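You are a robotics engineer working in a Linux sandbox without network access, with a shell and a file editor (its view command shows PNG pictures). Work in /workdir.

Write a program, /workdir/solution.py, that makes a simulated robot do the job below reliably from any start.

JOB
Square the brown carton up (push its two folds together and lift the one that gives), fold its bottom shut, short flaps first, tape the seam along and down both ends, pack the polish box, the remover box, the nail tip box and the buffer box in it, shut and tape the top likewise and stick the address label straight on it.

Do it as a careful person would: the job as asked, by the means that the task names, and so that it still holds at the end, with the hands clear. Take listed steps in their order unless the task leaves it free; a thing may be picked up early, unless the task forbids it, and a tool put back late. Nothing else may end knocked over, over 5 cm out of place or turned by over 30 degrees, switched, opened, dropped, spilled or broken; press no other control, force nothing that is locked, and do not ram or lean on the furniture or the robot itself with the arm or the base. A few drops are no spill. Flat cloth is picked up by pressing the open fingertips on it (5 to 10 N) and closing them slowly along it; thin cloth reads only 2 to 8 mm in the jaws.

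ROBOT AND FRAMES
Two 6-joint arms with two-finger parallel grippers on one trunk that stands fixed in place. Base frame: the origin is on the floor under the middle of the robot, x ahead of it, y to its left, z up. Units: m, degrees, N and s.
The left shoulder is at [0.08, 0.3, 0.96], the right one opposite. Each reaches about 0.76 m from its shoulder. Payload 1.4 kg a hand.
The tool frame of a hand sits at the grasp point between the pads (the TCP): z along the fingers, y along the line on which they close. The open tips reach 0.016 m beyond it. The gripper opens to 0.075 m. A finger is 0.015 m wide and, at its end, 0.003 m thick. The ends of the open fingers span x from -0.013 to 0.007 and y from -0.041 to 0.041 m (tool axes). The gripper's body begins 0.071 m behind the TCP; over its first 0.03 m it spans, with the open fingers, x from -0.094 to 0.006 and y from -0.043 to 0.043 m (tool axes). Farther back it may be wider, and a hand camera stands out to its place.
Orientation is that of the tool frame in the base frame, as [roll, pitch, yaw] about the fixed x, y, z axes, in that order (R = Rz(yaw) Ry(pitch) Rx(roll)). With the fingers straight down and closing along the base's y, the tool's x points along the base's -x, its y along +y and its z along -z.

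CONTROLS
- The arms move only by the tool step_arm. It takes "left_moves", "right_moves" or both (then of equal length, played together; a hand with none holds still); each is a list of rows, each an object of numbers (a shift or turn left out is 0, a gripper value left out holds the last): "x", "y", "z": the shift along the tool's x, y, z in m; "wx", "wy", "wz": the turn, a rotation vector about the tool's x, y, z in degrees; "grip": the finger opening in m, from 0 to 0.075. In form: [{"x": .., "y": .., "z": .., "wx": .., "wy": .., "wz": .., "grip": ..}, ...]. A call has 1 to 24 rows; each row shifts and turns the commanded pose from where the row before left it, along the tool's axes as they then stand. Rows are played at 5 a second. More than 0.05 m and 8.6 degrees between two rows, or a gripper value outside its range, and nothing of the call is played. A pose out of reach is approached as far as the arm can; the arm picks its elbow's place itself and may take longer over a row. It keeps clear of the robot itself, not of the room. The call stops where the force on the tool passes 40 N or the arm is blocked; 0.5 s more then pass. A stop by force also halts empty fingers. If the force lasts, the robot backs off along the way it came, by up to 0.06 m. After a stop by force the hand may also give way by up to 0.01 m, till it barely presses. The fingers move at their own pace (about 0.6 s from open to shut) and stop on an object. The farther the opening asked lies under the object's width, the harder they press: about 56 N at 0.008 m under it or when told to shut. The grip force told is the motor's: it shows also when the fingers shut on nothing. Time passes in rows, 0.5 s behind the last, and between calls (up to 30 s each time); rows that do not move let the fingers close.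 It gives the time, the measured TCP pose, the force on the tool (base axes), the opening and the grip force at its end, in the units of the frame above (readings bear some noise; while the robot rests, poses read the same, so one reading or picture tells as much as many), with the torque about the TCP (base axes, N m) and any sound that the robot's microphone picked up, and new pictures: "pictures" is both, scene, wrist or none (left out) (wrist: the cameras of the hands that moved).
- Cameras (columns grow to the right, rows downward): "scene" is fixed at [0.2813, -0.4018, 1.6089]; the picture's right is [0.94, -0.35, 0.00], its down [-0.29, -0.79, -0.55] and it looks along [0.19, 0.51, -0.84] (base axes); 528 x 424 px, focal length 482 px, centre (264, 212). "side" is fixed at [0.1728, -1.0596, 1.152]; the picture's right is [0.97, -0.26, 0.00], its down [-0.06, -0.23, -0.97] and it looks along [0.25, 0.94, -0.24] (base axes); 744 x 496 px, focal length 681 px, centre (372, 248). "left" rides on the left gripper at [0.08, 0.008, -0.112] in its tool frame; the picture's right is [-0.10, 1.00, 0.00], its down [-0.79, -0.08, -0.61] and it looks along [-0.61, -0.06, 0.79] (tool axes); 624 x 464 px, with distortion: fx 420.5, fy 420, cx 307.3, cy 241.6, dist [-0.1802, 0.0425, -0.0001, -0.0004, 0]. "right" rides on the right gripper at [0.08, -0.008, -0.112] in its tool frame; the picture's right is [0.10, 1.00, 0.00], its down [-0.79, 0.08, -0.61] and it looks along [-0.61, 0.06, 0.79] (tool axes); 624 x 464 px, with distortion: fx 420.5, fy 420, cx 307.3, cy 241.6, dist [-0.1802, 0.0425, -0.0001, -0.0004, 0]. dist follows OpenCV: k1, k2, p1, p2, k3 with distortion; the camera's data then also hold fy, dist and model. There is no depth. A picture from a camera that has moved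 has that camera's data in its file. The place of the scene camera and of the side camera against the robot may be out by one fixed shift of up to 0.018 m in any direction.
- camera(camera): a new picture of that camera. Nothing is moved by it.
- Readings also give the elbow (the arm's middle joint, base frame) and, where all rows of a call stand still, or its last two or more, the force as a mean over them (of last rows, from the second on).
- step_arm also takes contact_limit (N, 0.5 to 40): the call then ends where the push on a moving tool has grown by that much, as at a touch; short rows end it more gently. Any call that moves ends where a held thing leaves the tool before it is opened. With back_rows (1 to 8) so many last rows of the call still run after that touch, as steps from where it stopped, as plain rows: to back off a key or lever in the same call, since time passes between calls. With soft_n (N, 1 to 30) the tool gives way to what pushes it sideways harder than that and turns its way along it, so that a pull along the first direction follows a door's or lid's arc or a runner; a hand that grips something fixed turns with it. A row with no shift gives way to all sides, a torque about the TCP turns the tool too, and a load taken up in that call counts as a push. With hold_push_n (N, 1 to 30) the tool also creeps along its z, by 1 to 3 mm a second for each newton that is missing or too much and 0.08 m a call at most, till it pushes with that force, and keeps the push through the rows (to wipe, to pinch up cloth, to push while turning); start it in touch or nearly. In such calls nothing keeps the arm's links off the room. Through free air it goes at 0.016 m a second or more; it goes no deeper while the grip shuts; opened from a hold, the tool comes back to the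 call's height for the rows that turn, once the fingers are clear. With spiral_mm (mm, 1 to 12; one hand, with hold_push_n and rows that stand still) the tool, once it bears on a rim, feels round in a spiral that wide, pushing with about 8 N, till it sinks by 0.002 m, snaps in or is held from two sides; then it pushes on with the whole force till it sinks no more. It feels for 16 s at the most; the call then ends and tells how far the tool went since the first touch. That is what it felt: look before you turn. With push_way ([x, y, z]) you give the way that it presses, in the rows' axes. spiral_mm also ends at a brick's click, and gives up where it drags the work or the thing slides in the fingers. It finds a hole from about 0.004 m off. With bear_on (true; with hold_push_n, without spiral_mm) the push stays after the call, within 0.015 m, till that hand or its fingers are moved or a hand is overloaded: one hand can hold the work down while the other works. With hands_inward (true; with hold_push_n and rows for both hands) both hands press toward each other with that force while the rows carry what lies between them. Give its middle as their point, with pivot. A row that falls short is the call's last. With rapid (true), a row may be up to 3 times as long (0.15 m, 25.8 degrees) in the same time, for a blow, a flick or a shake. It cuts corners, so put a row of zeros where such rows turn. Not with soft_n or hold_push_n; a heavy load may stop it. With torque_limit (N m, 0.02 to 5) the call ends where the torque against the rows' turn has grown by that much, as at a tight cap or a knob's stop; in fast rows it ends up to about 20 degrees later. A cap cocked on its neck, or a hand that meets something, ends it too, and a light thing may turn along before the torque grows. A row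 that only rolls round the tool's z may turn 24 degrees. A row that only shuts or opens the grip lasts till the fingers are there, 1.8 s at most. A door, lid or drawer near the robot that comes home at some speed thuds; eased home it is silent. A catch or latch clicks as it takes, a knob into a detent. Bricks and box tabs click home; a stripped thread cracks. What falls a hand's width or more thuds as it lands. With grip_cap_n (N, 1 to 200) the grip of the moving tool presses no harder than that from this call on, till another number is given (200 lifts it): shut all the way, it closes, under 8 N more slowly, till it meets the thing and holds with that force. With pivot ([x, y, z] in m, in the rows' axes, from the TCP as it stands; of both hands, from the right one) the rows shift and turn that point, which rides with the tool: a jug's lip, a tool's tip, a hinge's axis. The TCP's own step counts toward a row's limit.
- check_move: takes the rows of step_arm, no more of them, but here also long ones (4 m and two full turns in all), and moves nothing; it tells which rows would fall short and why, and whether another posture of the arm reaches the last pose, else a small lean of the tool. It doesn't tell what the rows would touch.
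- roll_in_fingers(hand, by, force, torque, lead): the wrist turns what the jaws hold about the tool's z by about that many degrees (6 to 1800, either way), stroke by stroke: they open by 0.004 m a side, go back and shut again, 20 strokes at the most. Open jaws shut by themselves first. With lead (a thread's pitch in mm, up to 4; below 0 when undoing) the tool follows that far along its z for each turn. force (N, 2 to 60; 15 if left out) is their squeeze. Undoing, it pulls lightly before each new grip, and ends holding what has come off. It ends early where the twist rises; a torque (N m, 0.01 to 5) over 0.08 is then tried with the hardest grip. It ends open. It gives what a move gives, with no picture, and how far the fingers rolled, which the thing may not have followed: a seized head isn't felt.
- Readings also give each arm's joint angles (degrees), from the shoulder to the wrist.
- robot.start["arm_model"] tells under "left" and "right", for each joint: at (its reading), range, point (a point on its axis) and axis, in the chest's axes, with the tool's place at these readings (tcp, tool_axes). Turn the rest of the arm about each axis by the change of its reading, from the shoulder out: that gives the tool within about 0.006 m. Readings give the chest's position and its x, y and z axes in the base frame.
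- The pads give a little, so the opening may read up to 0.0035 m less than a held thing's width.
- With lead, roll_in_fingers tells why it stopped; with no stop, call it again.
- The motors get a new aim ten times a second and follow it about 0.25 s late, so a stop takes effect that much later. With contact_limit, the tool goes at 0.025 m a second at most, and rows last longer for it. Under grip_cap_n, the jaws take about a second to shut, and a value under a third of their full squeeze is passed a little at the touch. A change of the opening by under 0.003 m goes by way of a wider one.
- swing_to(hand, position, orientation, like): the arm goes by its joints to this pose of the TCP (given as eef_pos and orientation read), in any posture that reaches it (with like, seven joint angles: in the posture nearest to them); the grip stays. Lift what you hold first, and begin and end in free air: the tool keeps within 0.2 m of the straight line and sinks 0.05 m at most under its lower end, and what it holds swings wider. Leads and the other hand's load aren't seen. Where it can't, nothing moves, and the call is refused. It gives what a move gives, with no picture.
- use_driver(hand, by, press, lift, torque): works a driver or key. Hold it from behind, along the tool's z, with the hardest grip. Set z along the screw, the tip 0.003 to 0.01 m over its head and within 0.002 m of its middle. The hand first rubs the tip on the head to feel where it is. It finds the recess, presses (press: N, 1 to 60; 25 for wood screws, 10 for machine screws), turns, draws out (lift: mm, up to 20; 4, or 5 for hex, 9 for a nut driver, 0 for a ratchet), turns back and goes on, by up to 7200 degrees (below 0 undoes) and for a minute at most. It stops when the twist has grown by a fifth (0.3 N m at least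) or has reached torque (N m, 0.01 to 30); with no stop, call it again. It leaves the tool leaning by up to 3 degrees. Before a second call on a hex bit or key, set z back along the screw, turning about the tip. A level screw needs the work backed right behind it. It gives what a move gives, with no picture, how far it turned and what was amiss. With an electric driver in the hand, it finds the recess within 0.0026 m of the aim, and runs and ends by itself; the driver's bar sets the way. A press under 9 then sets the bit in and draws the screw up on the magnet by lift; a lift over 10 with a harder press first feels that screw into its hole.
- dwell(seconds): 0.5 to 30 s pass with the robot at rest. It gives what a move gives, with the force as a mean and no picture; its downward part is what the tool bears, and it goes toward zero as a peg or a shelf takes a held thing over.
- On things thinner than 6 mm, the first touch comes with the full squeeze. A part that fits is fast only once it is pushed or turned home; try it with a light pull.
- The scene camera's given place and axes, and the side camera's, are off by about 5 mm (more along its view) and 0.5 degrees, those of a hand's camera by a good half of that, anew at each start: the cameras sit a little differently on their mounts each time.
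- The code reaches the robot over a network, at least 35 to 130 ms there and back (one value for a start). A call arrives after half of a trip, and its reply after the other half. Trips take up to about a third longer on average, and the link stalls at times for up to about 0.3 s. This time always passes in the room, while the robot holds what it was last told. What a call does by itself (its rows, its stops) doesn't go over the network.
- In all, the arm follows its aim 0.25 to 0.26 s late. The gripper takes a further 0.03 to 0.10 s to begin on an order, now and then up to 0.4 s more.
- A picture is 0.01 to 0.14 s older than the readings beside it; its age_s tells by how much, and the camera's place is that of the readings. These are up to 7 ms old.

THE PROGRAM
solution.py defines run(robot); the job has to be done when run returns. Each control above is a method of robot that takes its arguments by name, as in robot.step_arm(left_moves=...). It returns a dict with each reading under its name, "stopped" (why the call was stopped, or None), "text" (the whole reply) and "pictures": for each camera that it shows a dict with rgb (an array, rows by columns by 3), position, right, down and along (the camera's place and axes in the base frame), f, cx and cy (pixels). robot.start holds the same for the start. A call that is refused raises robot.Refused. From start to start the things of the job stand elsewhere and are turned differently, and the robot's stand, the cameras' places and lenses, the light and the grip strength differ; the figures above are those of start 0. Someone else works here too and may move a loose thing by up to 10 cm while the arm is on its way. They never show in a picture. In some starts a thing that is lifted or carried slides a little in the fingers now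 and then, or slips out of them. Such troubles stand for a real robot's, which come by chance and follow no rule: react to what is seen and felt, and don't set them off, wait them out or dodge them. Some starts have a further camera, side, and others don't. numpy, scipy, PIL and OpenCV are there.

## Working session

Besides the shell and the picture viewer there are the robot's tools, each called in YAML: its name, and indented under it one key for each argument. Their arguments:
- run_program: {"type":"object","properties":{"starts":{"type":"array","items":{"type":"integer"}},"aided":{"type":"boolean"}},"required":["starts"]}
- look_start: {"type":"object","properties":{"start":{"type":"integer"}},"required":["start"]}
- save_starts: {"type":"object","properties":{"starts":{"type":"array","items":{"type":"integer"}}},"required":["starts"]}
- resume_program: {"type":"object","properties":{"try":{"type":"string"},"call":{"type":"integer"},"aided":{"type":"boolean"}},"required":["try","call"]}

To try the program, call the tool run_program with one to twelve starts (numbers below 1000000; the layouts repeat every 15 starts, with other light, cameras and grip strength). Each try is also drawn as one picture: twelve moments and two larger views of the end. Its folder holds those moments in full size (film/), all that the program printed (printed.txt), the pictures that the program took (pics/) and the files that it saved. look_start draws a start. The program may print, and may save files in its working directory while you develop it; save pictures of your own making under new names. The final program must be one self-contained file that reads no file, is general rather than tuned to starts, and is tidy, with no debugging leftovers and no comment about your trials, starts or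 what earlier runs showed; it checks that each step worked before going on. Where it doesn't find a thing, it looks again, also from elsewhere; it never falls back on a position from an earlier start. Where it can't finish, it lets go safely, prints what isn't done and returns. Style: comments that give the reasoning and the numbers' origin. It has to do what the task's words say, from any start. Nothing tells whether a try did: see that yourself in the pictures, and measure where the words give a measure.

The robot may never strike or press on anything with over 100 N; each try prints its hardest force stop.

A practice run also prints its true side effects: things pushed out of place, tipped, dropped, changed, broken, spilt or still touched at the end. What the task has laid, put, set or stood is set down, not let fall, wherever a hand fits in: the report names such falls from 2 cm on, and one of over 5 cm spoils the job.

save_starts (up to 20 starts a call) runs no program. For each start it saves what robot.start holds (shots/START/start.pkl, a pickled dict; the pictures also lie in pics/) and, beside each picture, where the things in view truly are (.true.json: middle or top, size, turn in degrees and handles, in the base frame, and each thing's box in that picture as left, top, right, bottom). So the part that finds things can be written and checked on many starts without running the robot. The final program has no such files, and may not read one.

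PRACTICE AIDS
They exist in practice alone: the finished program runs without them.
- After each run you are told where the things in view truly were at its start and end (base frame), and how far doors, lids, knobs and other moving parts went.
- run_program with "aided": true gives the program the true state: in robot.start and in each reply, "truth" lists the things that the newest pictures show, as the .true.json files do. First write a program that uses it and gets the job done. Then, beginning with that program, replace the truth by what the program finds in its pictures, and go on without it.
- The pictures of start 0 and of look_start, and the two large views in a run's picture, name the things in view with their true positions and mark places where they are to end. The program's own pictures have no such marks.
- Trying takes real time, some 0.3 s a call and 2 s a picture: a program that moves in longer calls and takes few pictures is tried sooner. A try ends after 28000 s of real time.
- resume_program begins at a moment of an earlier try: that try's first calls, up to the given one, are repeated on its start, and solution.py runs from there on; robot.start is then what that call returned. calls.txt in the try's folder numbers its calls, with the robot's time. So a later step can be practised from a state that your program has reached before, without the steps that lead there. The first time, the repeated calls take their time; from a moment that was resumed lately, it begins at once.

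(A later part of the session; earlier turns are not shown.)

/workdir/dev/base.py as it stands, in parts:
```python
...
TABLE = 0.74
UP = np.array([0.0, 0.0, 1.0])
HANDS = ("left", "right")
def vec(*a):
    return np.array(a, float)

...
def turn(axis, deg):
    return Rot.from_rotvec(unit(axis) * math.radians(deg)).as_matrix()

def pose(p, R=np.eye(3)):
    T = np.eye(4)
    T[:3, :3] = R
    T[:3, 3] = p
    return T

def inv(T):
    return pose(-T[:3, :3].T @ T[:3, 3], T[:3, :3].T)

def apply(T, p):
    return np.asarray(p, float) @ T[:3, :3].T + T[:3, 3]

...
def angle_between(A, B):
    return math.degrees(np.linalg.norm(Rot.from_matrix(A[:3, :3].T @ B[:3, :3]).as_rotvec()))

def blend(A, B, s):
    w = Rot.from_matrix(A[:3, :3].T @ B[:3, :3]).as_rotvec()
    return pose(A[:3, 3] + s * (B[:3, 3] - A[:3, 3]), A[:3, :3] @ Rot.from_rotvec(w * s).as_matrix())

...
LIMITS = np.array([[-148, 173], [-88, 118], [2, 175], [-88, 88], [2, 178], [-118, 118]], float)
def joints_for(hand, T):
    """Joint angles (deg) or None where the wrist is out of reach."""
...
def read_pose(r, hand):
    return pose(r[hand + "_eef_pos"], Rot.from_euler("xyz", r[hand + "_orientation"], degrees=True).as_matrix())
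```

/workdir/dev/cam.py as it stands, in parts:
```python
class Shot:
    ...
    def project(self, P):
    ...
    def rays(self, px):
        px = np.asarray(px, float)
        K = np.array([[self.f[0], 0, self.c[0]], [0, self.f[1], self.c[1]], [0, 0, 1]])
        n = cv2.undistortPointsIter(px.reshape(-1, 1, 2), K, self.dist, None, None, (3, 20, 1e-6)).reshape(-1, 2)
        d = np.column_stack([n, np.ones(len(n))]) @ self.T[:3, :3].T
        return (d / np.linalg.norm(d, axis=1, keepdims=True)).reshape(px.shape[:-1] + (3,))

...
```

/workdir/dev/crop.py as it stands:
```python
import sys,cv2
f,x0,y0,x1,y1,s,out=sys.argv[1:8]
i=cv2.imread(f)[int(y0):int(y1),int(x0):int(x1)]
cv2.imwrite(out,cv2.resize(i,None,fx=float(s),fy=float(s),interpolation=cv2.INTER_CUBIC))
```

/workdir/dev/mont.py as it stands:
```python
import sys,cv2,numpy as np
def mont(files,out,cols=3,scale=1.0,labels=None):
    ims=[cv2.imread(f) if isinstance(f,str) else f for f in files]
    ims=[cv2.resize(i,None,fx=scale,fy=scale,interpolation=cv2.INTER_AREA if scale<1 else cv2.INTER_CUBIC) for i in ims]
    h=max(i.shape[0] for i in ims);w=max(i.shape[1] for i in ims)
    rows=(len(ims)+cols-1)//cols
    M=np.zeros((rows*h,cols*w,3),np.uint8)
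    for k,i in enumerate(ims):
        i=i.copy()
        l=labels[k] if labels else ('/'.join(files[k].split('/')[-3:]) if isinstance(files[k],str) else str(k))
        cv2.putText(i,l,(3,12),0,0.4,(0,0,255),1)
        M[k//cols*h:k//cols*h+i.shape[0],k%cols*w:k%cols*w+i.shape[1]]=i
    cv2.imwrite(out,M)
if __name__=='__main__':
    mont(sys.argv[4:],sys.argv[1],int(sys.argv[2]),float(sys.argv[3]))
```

```bash
cd /workdir; ls -R runs/002_start0 | head -80; cut -c1-330 runs/002_start0/printed.txt | head -90; head -5 runs/002_start0/calls.txt | cut -c1-300; python3 dev/mont.py v/a.png 3 1 runs/002_start0/pics/*right.png
```

```text
runs/002_start0:
calls.txt
film
film.png
pics
printed.txt
s_v0_right.pkl
s_v1_right.pkl
s_v2_right.pkl
s_v3_right.pkl
s_v4_right.pkl
s_v5_right.pkl
s_v6_right.pkl
s_v7_right.pkl
solution.py

runs/002_start0/film:
00_0s.png
01_6s.png
02_6s.png
03_11s.png
04_11s.png
05_16s.png
06_16s.png
07_24s.png
08_24s.png
09_31s.png
10_31s.png
11_36s.png

runs/002_start0/pics:
000_left.json
000_left.png
000_right.json
000_right.png
000_scene.json
000_scene.png
000_side.json
000_side.png
016_right.json
016_right.png
018_right.json
018_right.png
021_right.json
021_right.png
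023_right.json
023_right.png
026_right.json
026_right.png
028_right.json
028_right.png
032_right.json
032_right.png
034_right.json
034_right.png
[ 0.2718 -0.0228  0.9638]
[ 0.2718 -0.0228  0.9638]
[ 0.2718 -0.0228  0.9638]
time: 2.9
left_eef_pos: [0.3264, 0.2996, 1.0128]
left_orientation: [179.7, 0.0, 180.0]
left_ft_force: [0.3, -0.2, -1.0]
left_mean force: [-0.16, 0.18, -0.14]
left_wrist_torque: [0.01, 0.02, -0.01]
left_gripper_width: 0.075
left_grasp_force: 0.1
left_joint angles: [0.2, 8.8, 0.0, 87.6, 83.6, 90.3, 0.2]
left_elbow: [0.1228, 0.3017, 1.222]
right_eef_pos: [0.2718, -0.0228, 0.9638]
right_orientation: [179.8, 0.0, -179.8]
right_ft_force: [0.5, -0.7, -0.5]
right_mean force: [-0.27, -0.27, -0.08]
right_wrist_torque: [0.01, 0.0, 0.03]
right_gripper_width: 0.0748
right_grasp_force: 0.1
right_joint angles: [47.2, 23.3, 0.0, 80.1, 76.4, 89.8, 47.1]
right_elbow: [0.1439, -0.2111, 1.2016]
right joints allow a turn about the tool's z of: [70.0, -170.0]
chest position: [-0.0001, 0.0002, 0.9599]
chest axes: [[1.0, 0.0, 0.0], [0.0, 1.0, 0.0], [0.0, 0.0, 1.0]]
['stopped', 'text', 'time', 'left_eef_pos', 'left_orientation', 'left_ft_force', 'left_mean force', 'left_wrist_torque', 'left_gripper_width', 'left_grasp_force', 'left_joint angles', 'left_elbow', 'right_eef_pos', 'right_orientation', 'right_ft_force', 'right_mean force', 'right_wrist_torque', 'right_gripper_width', 'right_gras
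[-7.4187 26.1536 83.6872 70.1591 90.     -7.4187]
go right t=5.8 goal [ 0.4  -0.35  0.93] err mm [-2.7 -1.4  1.6] ang 0.2 F [-2.2, -0.4, -0.4] w 0.0748 q [-7.6, 25.5, 0.0, 84.3, 70.1, 90.2, -7.6] None
[ 0.3974 -0.3514  0.9316]
[ 0.3974 -0.3514  0.9316]
[ 0.3974 -0.3514  0.9316]
[ 0.3983 -0.3518  0.9317]
[ 0.3995 -0.3515  0.9323]
[ 0.399  -0.3518  0.933 ]
go right t=11.7 goal [ 0.4  -0.35  0.93] err mm [0.1 0.5 0.1] ang 0.2 F [2.2, 0.3, 0.4] w 0.0748 q [-7.3, 26.1, 0.0, 83.7, 70.1, 90.1, -7.1] None
go right t=12.5 goal [ 0.4  -0.35  0.93] err mm [-0.8  0.4 -0.6] ang 0.2 F [0.6, -0.5, 0.0] w 0.0748 q [-7.4, 26.1, 0.0, 83.9, 70.0, 90.1, -7.1] None
go right t=13.2 goal [ 0.4  -0.35  0.93] err mm [ 0.9  0.2 -0.5] ang 0.3 F [-2.1, 0.3, -1.2] w 0.0748 q [-7.4, 26.3, 0.0, 83.5, 70.1, 89.8, -7.6] None
['brown carton', 'polish box', 'brown carton inside', 'remover box', 'nail tip box', 'buffer box', 'address label', 'red tape gun', 'brown work board', 'brown carton right bottom flap', 'brown carton right wall', 'brown carton back bottom flap', 'brown carton back wall', 'brown carton right top flap', 'brown carton back top flap
[-5.8981 54.2848 48.0824 77.6328 90.     -5.8981]
go right t=14.9 goal [ 0.5  -0.35  0.88] err mm [ 0.6 -0.1  3.5] ang 0.3 F [2.1, 0.0, 0.6] w 0.0748 q [-5.9, 54.2, 0.0, 47.5, 78.1, 89.9, -5.9] None
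['brown carton', 'polish box', 'brown carton inside', 'remover box', 'nail tip box', 'buffer box', 'address label', 'red tape gun', 'brown work board', 'brown carton right wall', 'brown carton right top flap', 'brown carton back wall', 'brown carton right bottom flap', 'brown carton back top flap', 'brown carton back bottom flap
[-5.551  61.4663 40.445  68.1347 89.0375 -5.4672]
go right t=16.2 goal [ 0.56 -0.35  0.85] err mm [-0.6 -0.5 -2.7] ang 0.5 F [4.4, -0.3, -0.3] w 0.0748 q [-5.7, 62.3, 0.0, 39.5, 68.8, 88.8, -5.5] None
['brown carton', 'polish box', 'brown carton inside', 'remover box', 'nail tip box', 'buffer box', 'address label', 'red tape gun', 'brown work board', 'brown carton right top flap', 'brown carton right wall', 'brown carton back top flap', 'brown carton back wall', 'brown carton right bottom flap', 'pink towel', 'brown carton ba
[-0.3941 48.0998 65.3054 51.5951 89.898  79.6193]
go right t=19.2 goal [ 0.58 -0.26  0.86] err mm [-0.1  1.1 -1.1] ang 0.2 F [2.5, 0.2, 0.9] w 0.0748 q [-0.3, 48.2, 0.0, 65.3, 51.5, 89.8, 79.5] None
['brown carton', 'polish box', 'brown carton inside', 'remover box', 'nail tip box', 'buffer box', 'address label', 'red tape gun', 'brown carton back top flap', 'brown work board', 'brown carton right wall', 'brown carton back wall', 'brown carton right bottom flap', 'brown carton back bottom flap', 'leaflet', 'brown carton fro
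[-11.2867  50.9074  60.2179  54.1521  87.0964 -90.9115]
go right t=24.4 goal [ 0.58 -0.44  0.86] err mm [-0.6  0.4  0. ] ang 0.2 F [1.5, -0.1, 1.0] w 0.0748 q [-11.2, 50.9, 0.0, 60.3, 54.2, 87.2, -90.8] None
['brown carton', 'polish box', 'brown carton inside', 'remover box', 'nail tip box', 'buffer box', 'address label', 'red tape gun', 'brown work board', 'pink towel', 'brown carton right top flap', 'brown carton right wall', 'brown carton back top flap', 'brown carton back wall', 'green work board', 'brown carton right bottom fla
[ -19.2246   35.227    85.9245   58.8485   90.     -109.2246]
go right t=26.0 goal [ 0.45 -0.48  0.86] err mm [-0.5 -0.6 -0.5] ang 0.3 F [2.0, -1.4, 0.1] w 0.0748 q [-19.4, 35.1, 0.0, 86.2, 58.6, 89.8, -109.3] None
['brown carton', 'polish box', 'brown carton inside', 'remover box', 'nail tip box', 'buffer box', 'address label', 'red tape gun', 'brown work board', 'pink towel', 'brown carton right wall', 'brown carton right bottom flap', 'green work board', 'brown carton back wall', 'brown carton back bottom flap', 'brown carton back top f
[ 5.2739 30.6951 93.1809 56.1241 90.     95.2739]
go right t=32.4 goal [ 0.45 -0.22  0.86] err mm [-0.5 -0.4  0.3] ang 0.2 F [1.3, 0.1, -1.2] w 0.0748 q [5.2, 30.7, 0.0, 93.0, 56.4, 90.0, 95.1] None
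['brown carton', 'polish box', 'brown carton inside', 'remover box', 'nail tip box', 'buffer box', 'address label', 'brown carton right wall', 'brown carton back wall', 'brown carton right bottom flap', 'brown carton back bottom flap', 'red tape gun', 'brown carton back top flap', 'brown work board', 'brown carton front bottom f
[25.9242 58.0504 51.9212 35.5192 96.2403  8.9843]
go right t=36.3 goal [ 0.6  -0.05  0.85] err mm [ 0.8 -1.5  3.9] ang 0.7 F [-0.5, 1.1, 0.7] w 0.0748 q [25.9, 57.7, 0.0, 51.8, 35.8, 96.7, 9.4] None
['brown carton', 'polish box', 'brown carton inside', 'remover box', 'nail tip box', 'buffer box', 'address label', 'brown carton front top flap', 'brown carton back top flap', 'brown carton left top flap', 'brown carton back wall', 'brown carton left wall', 'leaflet', 'brown carton right wall', 'brown carton front bottom flap',
taken
[{'name': 'brown carton', 'centre': [0.474, 0.01, 0.742], 'size': [0.21, 0.096, 0.004], 'yaw': -90.0, 'tilt': 0, 'foot_top_z': [0.74, 0.743]}, {'name': 'polish box', 'centre': [0.404, 0.431, 0.763], 'size': [0.098, 0.05, 0.034], 'yaw': -95.0, 'tilt': 0, 'foot_top_z': [0.746, 0.78]}, {'name': 'brown carton inside', 'top': [0.432,
1 1.0 s step_arm
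2 1.9 s step_arm
3 2.9 s step_arm
4 5.8 s step_arm
5 6.8 s step_arm
```

View /workdir/v/a.png

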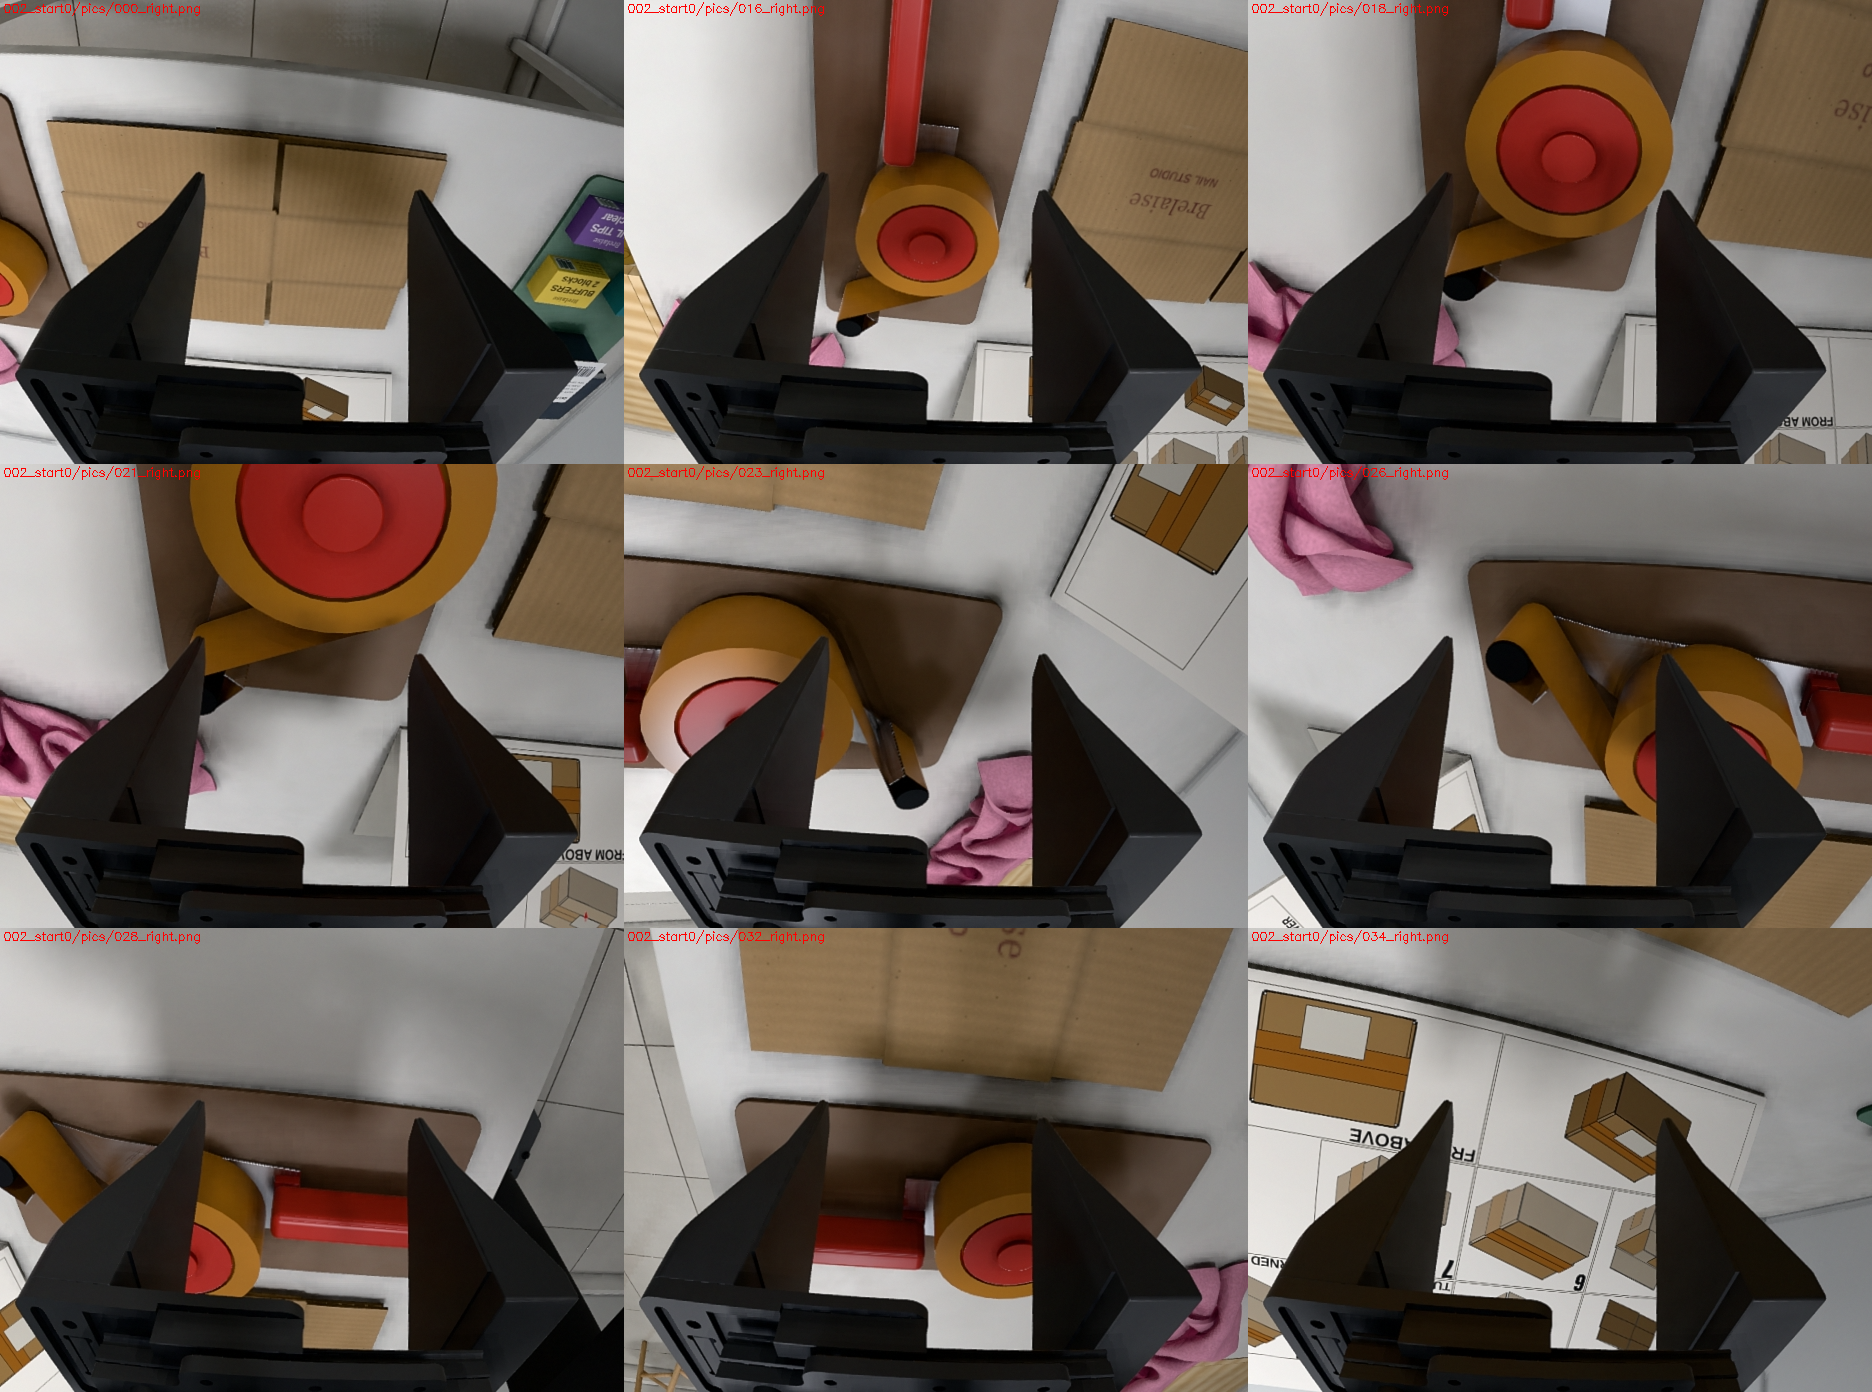

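```bash
cd /workdir; python3 -c "
import pickle
seen=set()
for i in range(8):
  d=pickle.load(open(f'runs/002_start0/s_v{i}_right.pkl','rb'))
  for t in d['truth']:
    if t['name'] not in seen and 'box' not in t['name'] and 'carton' not in t['name']: print(t); seen.add(t['name'])
"; python3 dev/crop.py runs/002_start0/pics/023_right.png 200 200 360 360 5 v/a.png;python3 dev/crop.py runs/002_start0/pics/026_right.png 210 110 370 270 5 v/b.png; python3 dev/crop.py runs/002_start0/pics/016_right.png 190 220 350 380 5 v/c.png;python3 dev/crop.py shots/9/pics/000_scene.png 80 344 160 424 10 v/e.png; python3 dev/mont.py v/d.png 2 1 v/a.png v/b.png v/c.png v/e.png
```

```text
{'name': 'address label', 'centre': [0.59, 0.341, 0.821], 'size': [0.06, 0.09, 0.0], 'yaw': -95.0, 'tilt': 0, 'foot_top_z': [0.82, 0.822]}
{'name': 'red tape gun', 'centre': [0.484, -0.354, 0.775], 'size': [0.307, 0.125, 0.058], 'yaw': 0.0, 'tilt': 0, 'foot_top_z': [0.746, 0.804], 'handles': [[0.39, -0.372, 0.775]]}
{'name': 'brown work board', 'centre': [0.5, -0.36, 0.743], 'size': [0.16, 0.34, 0.006], 'yaw': -90.0, 'tilt': 0, 'foot_top_z': [0.74, 0.746]}
{'name': 'green work board', 'centre': [0.524, 0.366, 0.743], 'size': [0.23, 0.34, 0.006], 'yaw': -95.0, 'tilt': 0, 'foot_top_z': [0.74, 0.746]}
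{'name': 'pink towel', 'centre': [0.762, -0.529, 0.767], 'corners': [[0.682, -0.616, 0.746], [0.753, -0.636, 0.752], [0.818, -0.416, 0.743], [0.71, -0.436, 0.743]], 'top_z': 0.813, 'own_corners': [[0.71, -0.436, 0.743], [0.8, -0.532, 0.742], [0.682, -0.616, 0.746], [0.818, -0.416, 0.743]], 'lies_open': 0.21}
{'name': 'leaflet', 'centre': [0.795, -0.06, 0.873], 'size': [0.42, 0.193, 0.265], 'yaw': -90.0, 'tilt': 0, 'foot_top_z': [0.74, 1.005]}
```

View /workdir/v/d.png

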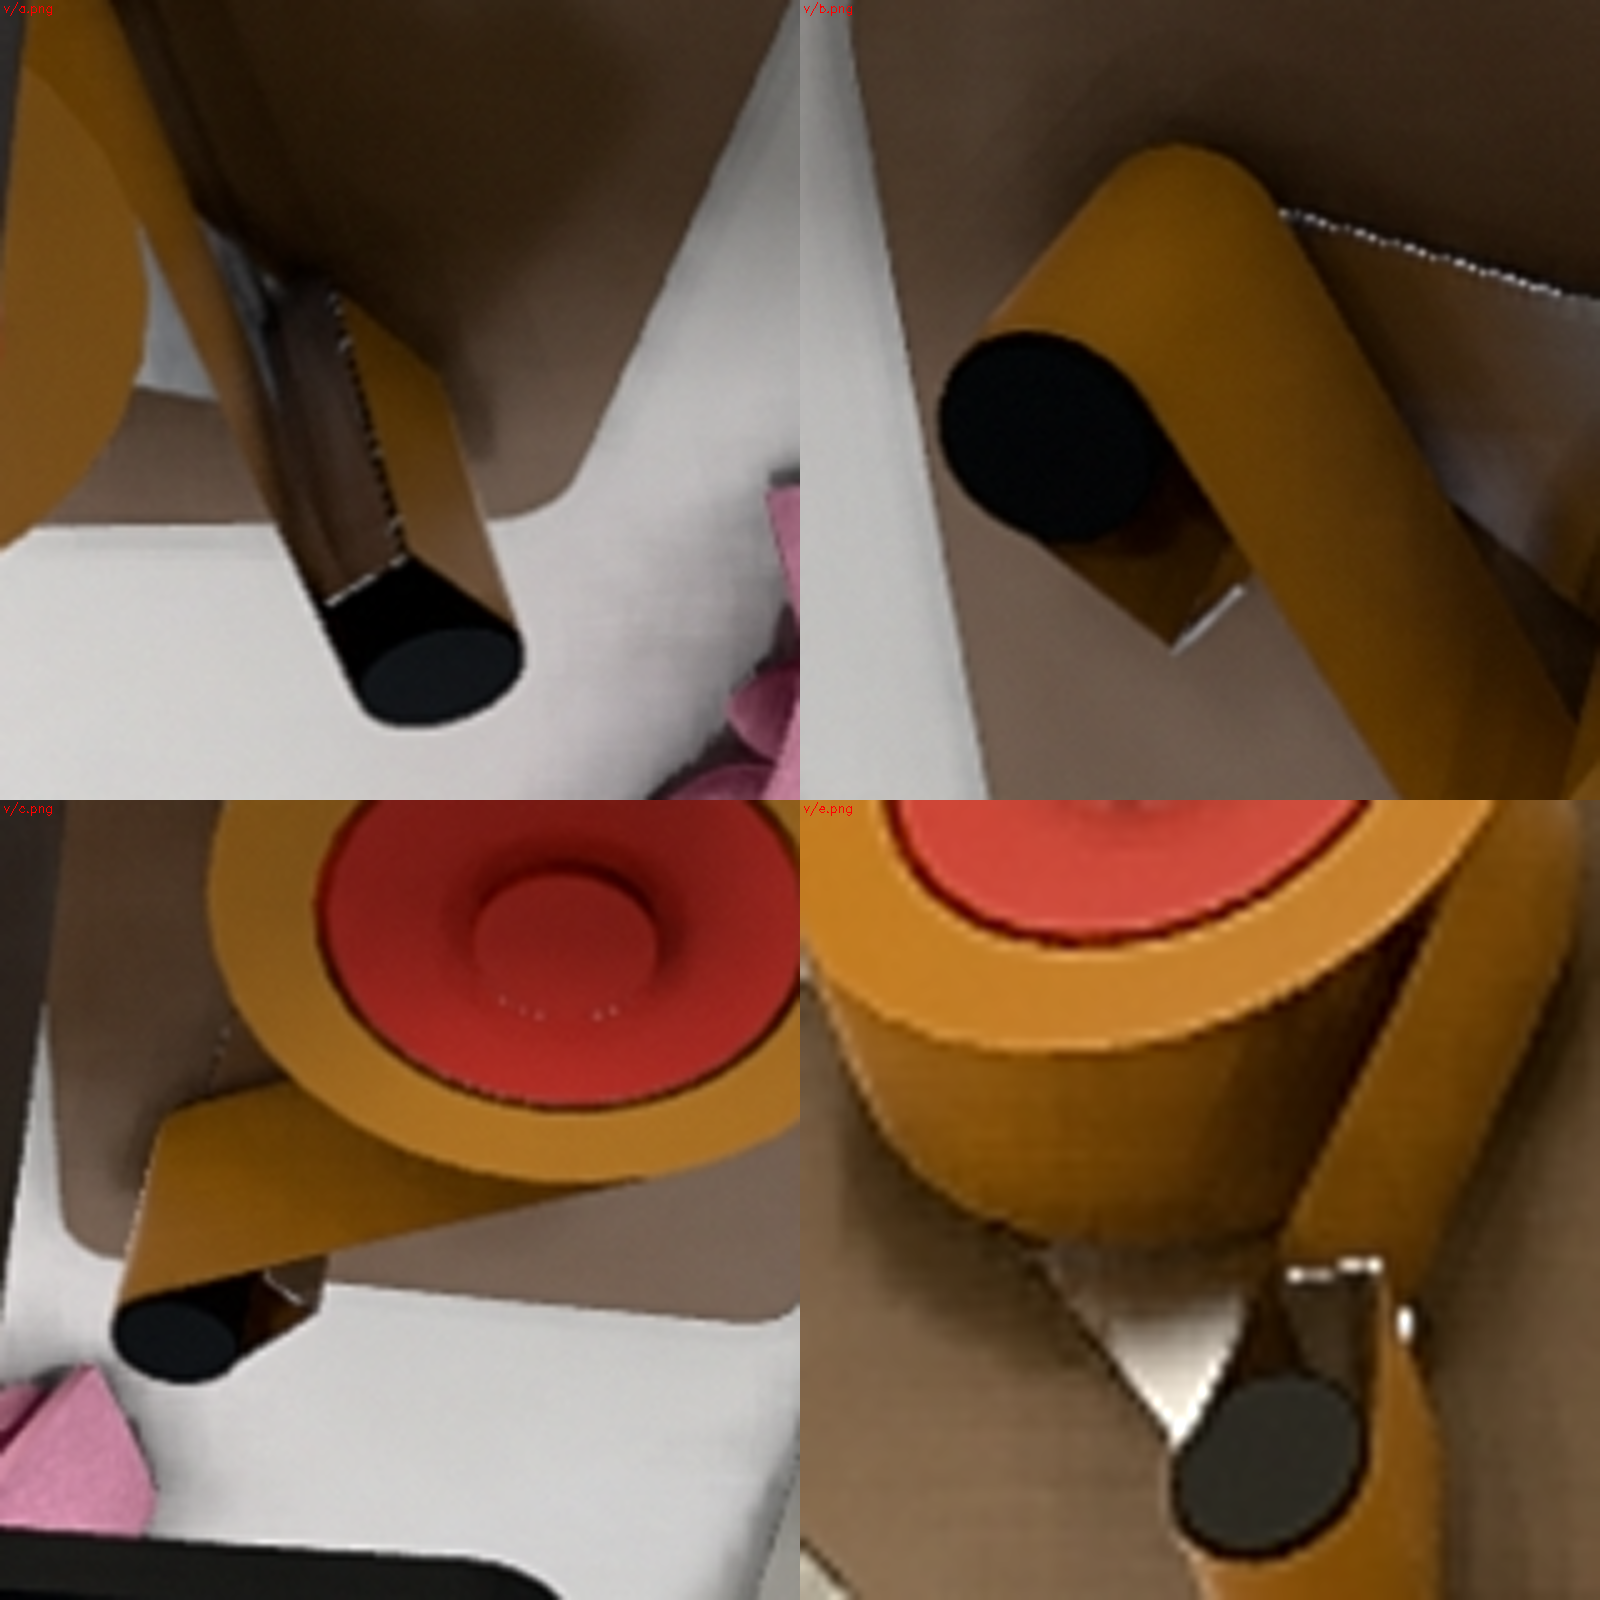

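View /workdir/runs/002_start0/film.png

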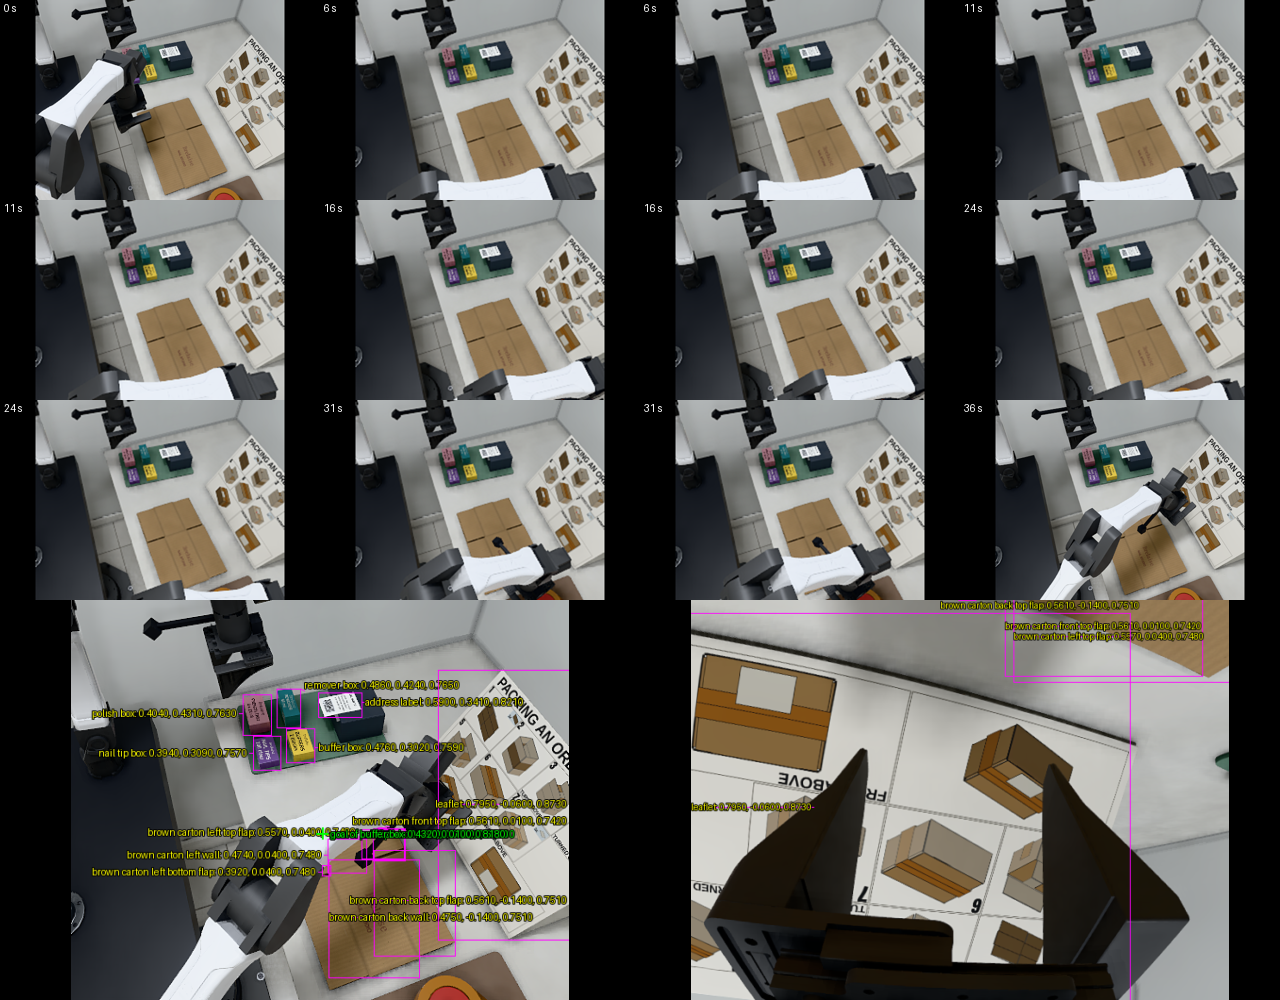

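```bash
cd /workdir; cat > dev/off.py <<'E'
import pickle,sys,json,glob
exec(open('/workdir/dev/base.py').read()+open('/workdir/dev/cam.py').read())
np.set_printoptions(precision=4,suppress=True,linewidth=200)
def rect(S,o,u,v,ur,vr,res=0.0004,grid=0.02):
    us=np.arange(ur[0],ur[1],res); vs=np.arange(vr[0],vr[1],res)
    U,V=np.meshgrid(us,vs)
    P=np.asarray(o)+U[...,None]*np.asarray(u,float)+V[...,None]*np.asarray(v,float)
    px=S.project(P).astype(np.float32)
    im=cv2.remap(np.ascontiguousarray(S.rgb[...,::-1]),px[...,0],px[...,1],cv2.INTER_CUBIC)
    im=(255*(im/255.)**0.6).astype(np.uint8)
    ov=im.copy()
    for g in np.arange(math.ceil(ur[0]/grid)*grid,ur[1],grid):
        x=int((g-ur[0])/res); cv2.line(ov,(x,0),(x,im.shape[0]),(255,255,0),1); cv2.putText(im,'%d'%round(g*1000),(x+2,12),0,0.4,(0,0,255),1); cv2.putText(ov,'%d'%round(g*1000),(x+2,12),0,0.4,(0,0,255),1)
    for g in np.arange(math.ceil(vr[0]/grid)*grid,vr[1],grid):
        y=int((g-vr[0])/res); cv2.line(ov,(0,y),(im.shape[1],y),(255,255,0),1); cv2.putText(im,'%d'%round(g*1000),(2,y-2),0,0.4,(0,0,255),1);cv2.putText(ov,'%d'%round(g*1000),(2,y-2),0,0.4,(0,0,255),1)
    return cv2.addWeighted(im,0.65,ov,0.35,0)
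E
python3 -c "
exec(open('dev/off.py').read())
st=pickle.load(open('shots/12/start.pkl','rb'))
S=Shot(st['pictures']['side']); T=read_pose(st,'right')
print(apply(inv(T),S.T[:3,3]))
a=rect(S,T[:3,3],-T[:3,0],T[:3,2],(-0.13,0.15),(-0.28,0.04))
d=pickle.load(open('runs/002_start0/s_v0_right.pkl','rb'))
S=Shot(d['pic'])
b=rect(S,(0,0,0.80),(0,1,0),(1,0,0),(-0.44,-0.26),(0.35,0.67))
d=pickle.load(open('runs/002_start0/s_v4_right.pkl','rb'))
S=Shot(d['pic'])
c=rect(S,(0,0,0.80),(0,1,0),(1,0,0),(-0.44,-0.26),(0.35,0.67))
n=min(len(a),len(b))
cv2.imwrite('v/a.png',np.hstack([a[:n],b[:n],c[:n]]))
T=read_pose(d['read'],'right')
for px in [(201,174),(418,191),(17,375),(575,368),(185,365),(409,420),(503,368),(100,358)]:
    r=T[:3,:3].T@S.rays(np.array(px,float)); o=apply(inv(T),S.T[:3,3]); print(px,o+r*(0.006-o[0])/r[0])
"

```

```text
[ 0.1468 -0.7449 -0.1058]
(201, 174) [ 0.006  -0.0379  0.0192]
(418, 191) [0.006  0.041  0.0205]
(17, 375) [ 0.006  -0.0597 -0.0675]
(575, 368) [ 0.006   0.0654 -0.0572]
(185, 365) [ 0.006  -0.0255 -0.0604]
(409, 420) [ 0.006   0.0202 -0.0704]
(503, 368) [ 0.006   0.0454 -0.0572]
(100, 358) [ 0.006  -0.0437 -0.0608]
```

View /workdir/v/a.png

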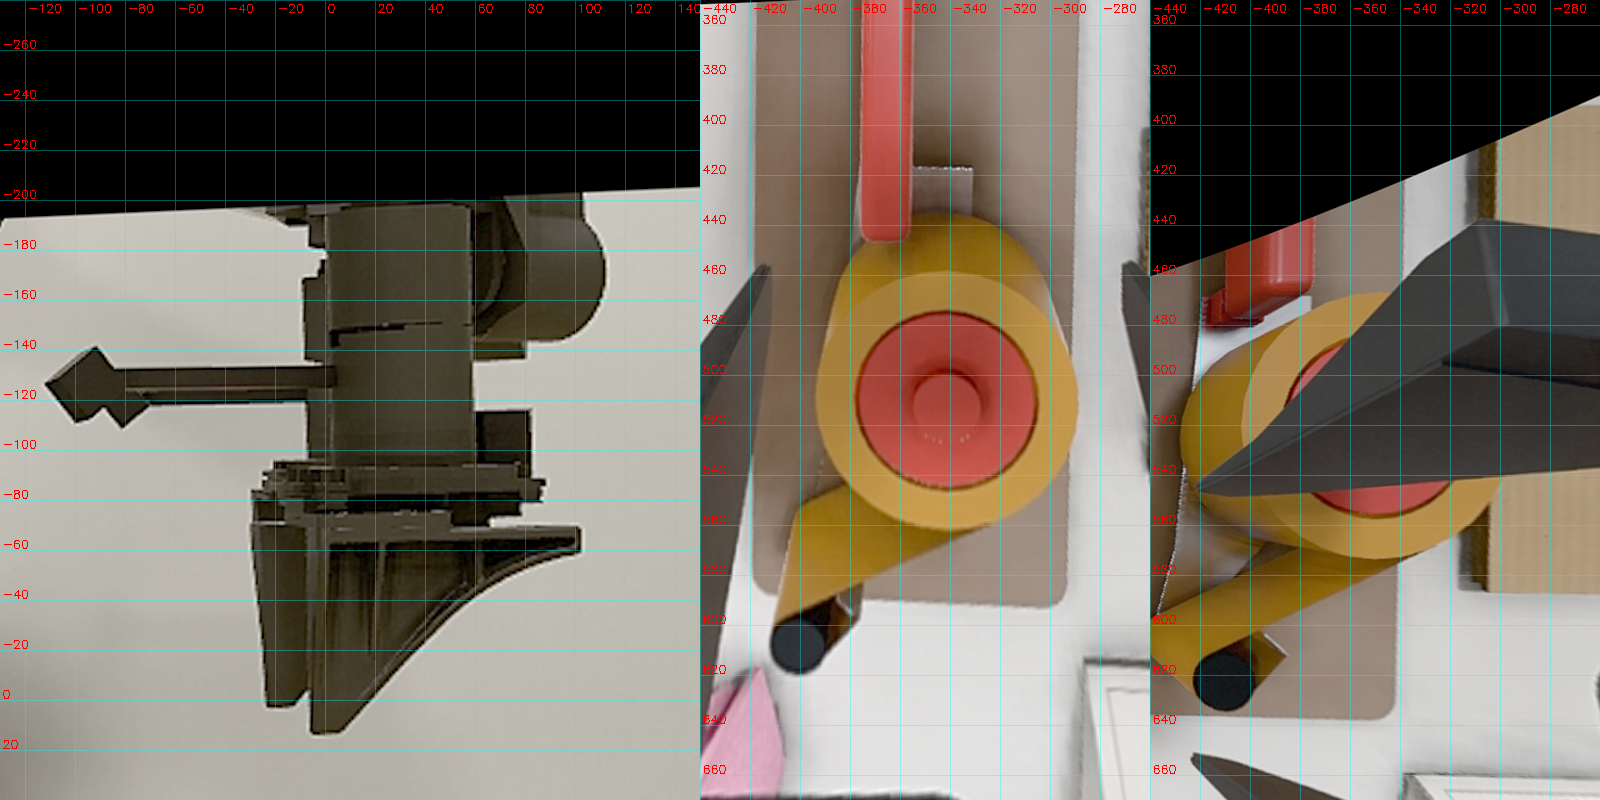

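```bash
cd /workdir; cat > dev/bot1.py <<'E'

import pickle, json
np.set_printoptions(precision=4, suppress=True, linewidth=200)
TIP = vec(0, 0, 0.016)
def hand_axes(yaw, dip, roll=0.0):
    """Fingers point along heading yaw, dip degrees below level; roll about the fingers."""
    return turn(UP, yaw) @ turn((0, 1, 0), 90 + dip) @ turn(UP, roll)

def tip_pose(p, R, tip=TIP):
    return pose(np.asarray(p, float) - R @ tip, R)

def margin(h, T):
    q = joints_for(h, T)
    if q is None: return -99
    lo = LIMITS[:, 0].copy(); lo[2] = 20
    return float(min((q - lo).min(), (LIMITS[:, 1] - q).min()))

class Bot:
    def __init__(self, robot):
        self.robot = robot
        self.r = robot.start
        self.cmd = {h: self.T(h) for h in HANDS}
        self.truth = {}
        self.note(self.r)
        self.n = 0
    def note(self, r):
        for t in r.get("truth") or []:
            self.truth[t["name"]] = dict(t, t=self.r["time"])
    def T(self, h):
        return read_pose(self.r, h)
    def path(self, left=None, right=None, step=0.03, deg=7, grip=None, hold=0, quiet=False, **kw):
        ways = {h: ([W] if isinstance(W, np.ndarray) and W.ndim == 2 else list(W)) for h, W in (("left", left), ("right", right)) if W is not None}
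        m = max(len(W) for W in ways.values())
        seq = {h: [self.cmd[h]] for h in ways}
        for k in range(m):
            ends = {h: (seq[h][-1], W[min(k, len(W) - 1)]) for h, W in ways.items()}
            n = max(max(1, math.ceil(np.linalg.norm(B[:3, 3] - A[:3, 3]) / step), math.ceil(angle_between(A, B) / deg)) for A, B in ends.values())
            for h, (A, B) in ends.items():
                seq[h] += [blend(A, B, i / n) for i in range(1, n + 1)]
        for h in seq:
            seq[h] += [seq[h][-1]] * hold
            mm = [margin(h, T) for T in seq[h][1:]]
            if min(mm) < 0: print("  !! reach", h, np.round(mm), joints_for(h, seq[h][1 + int(np.argmin(mm))]))
        total = len(seq[h]) - 1
        for a in range(0, total, 24):
            args = {}
            for h, S in seq.items():
                rows = []
                for i in range(a, min(a + 24, total)):
                    d = inv(S[i]) @ S[i + 1]
                    w = Rot.from_matrix(d[:3, :3]).as_rotvec(degrees=True)
                    rows.append(dict(x=d[0, 3], y=d[1, 3], z=d[2, 3], wx=w[0], wy=w[1], wz=w[2]))
                    self.cmd[h] = S[i + 1]
                g = grip.get(h) if isinstance(grip, dict) else grip
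                if g is not None and a == 0:
                    rows[0]["grip"] = g
                args[h + "_moves"] = [{k: round(float(v), 6) for k, v in r.items()} for r in rows]
            self.r = self.robot.step_arm(**args, **kw)
            self.n += 1
            self.note(self.r)
            if self.r["stopped"] or "hold_push_n" in kw or "soft_n" in kw:
                for h in seq: self.cmd[h] = self.T(h)
            if self.r["stopped"]:
                break
        if not quiet or self.r["stopped"]:
            for h, S in seq.items():
                M, T = self.T(h), S[-1]
                print("#%d" % self.n, h[0].upper(), "t=%.0f" % self.r["time"], "tip", np.round(apply(M, TIP), 3), "err", np.round((M[:3, 3] - T[:3, 3]) * 1000, 0), "%.1fd" % angle_between(M, T), "F", self.r[h + "_ft_force"], "w %.4f" % self.r[h + "_gripper_width"], self.r["stopped"] or "", self.r.get("sound") or "")
        return self.r
    def grip(self, h, w, **kw):
        return self.path(**{h: self.cmd[h]}, grip=w, **kw)
    def snap(self, cam, name=None):
        r = self.robot.camera(camera=cam)
        self.n += 1
        self.note(r)
        p = r["pictures"][cam]
        if name:
            pickle.dump(dict(pic=p, truth=r.get("truth"), read={k: v for k, v in self.r.items() if k != "pictures"}), open("s_%s_%s.pkl" % (name, cam), "wb"))
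        return r
    def state(self, tag=""):
        now = [t for t in self.truth.values() if t["t"] == self.r["time"]]
        s = " ".join("%s=%.0f" % ("".join(w[0] for w in t["name"].split()[2:]), t["now"]) for t in sorted(now, key=lambda t: t["name"].split()[::-1]) if "now" in t)
        c = self.truth.get("brown carton", {})
        print("   ", tag, s, "| carton", c.get("centre"), c.get("yaw"), c.get("tilt"), "" if c.get("t") == self.r["time"] else "(old)")
E
cat > dev/e2.py <<'E'

def run(robot):
    b = Bot(robot)
    c = b.truth["brown carton"]
    C = pose((c["centre"][0], c["centre"][1], TABLE), turn(UP, c["yaw"] + 90))   # x: tube axis, y: length
    X = vec(1, 0, 0)
    def L(y, z, lean, x=0): return C @ tip_pose((x, y, z), turn(X, -lean) @ hand_axes(0, 80))
    def R(y, z, lean, x=0): return C @ tip_pose((x, y, z), turn(X, lean) @ hand_axes(0, 80))
    b.path(left=L(0.125, 0.06, 15), right=R(-0.272, 0.06, 25), grip=0.0)
    b.path(left=L(0.125, 0.02, 15), right=R(-0.272, 0.02, 25))
    b.path(left=L(0.125, -0.02, 15), contact_limit=5, step=0.004)
    zl = apply(b.T("left"), TIP)[2] - TABLE
    b.path(right=R(-0.272, -0.02, 25), contact_limit=5, step=0.004)
    zr = apply(b.T("right"), TIP)[2] - TABLE
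    print(b.r["text"])
    b.state("touch")
    b.snap("side")
    zl += 0.002; zr += 0.002
    b.path(left=L(0.110, zl, 15), right=R(-0.260, zr, 25), step=0.005); b.state()
    b.path(right=R(-0.250, zr + 0.002, 25), step=0.003); b.state()
    b.path(right=R(-0.243, zr + 0.010, 28), step=0.003); b.state()
    b.snap("side")
    def arc(a, r=0.135): return R(-0.105 - r * math.cos(math.radians(a)) - 0.005 * math.sin(math.radians(a)), zr + r * math.sin(math.radians(a)), 30)
    b.path(right=[arc(15, 0.14), arc(25)], step=0.006); b.state()
    b.path(right=[arc(a) for a in (35, 45, 55, 65)], left=[L(0.110, zl, l) for l in (18, 22, 26, 30)], step=0.012); b.state()
    b.snap("side")
    b.path(right=[arc(a) for a in (75, 90)], left=[L(0.110, zl, l) for l in (33, 36)], step=0.012); b.state()
    b.snap("side"); b.snap("scene")
    b.path(right=[arc(a) for a in (80, 70, 60)], step=0.012); b.state("back60")
    b.path(right=[arc(a) for a in (50, 40)], step=0.012); b.state("back40")
    b.path(right=[arc(a) for a in (50, 60, 70, 80, 90, 100, 110, 120)], left=[L(0.110, zl, l) for l in (40, 45, 50, 55, 58)], step=0.012); b.state("120")
    b.snap("side")
    b.path(right=[arc(a) for a in (110, 100, 90, 80, 70, 60, 50)], step=0.012); b.state("back50")
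    for i in range(3):
        b.r = robot.dwell(seconds=5); b.note(b.r); b.state("dwell")
    b.snap("side")
E
cat dev/base.py dev/cam.py dev/bot1.py dev/e2.py > solution.py
```

```text
(no output)
```

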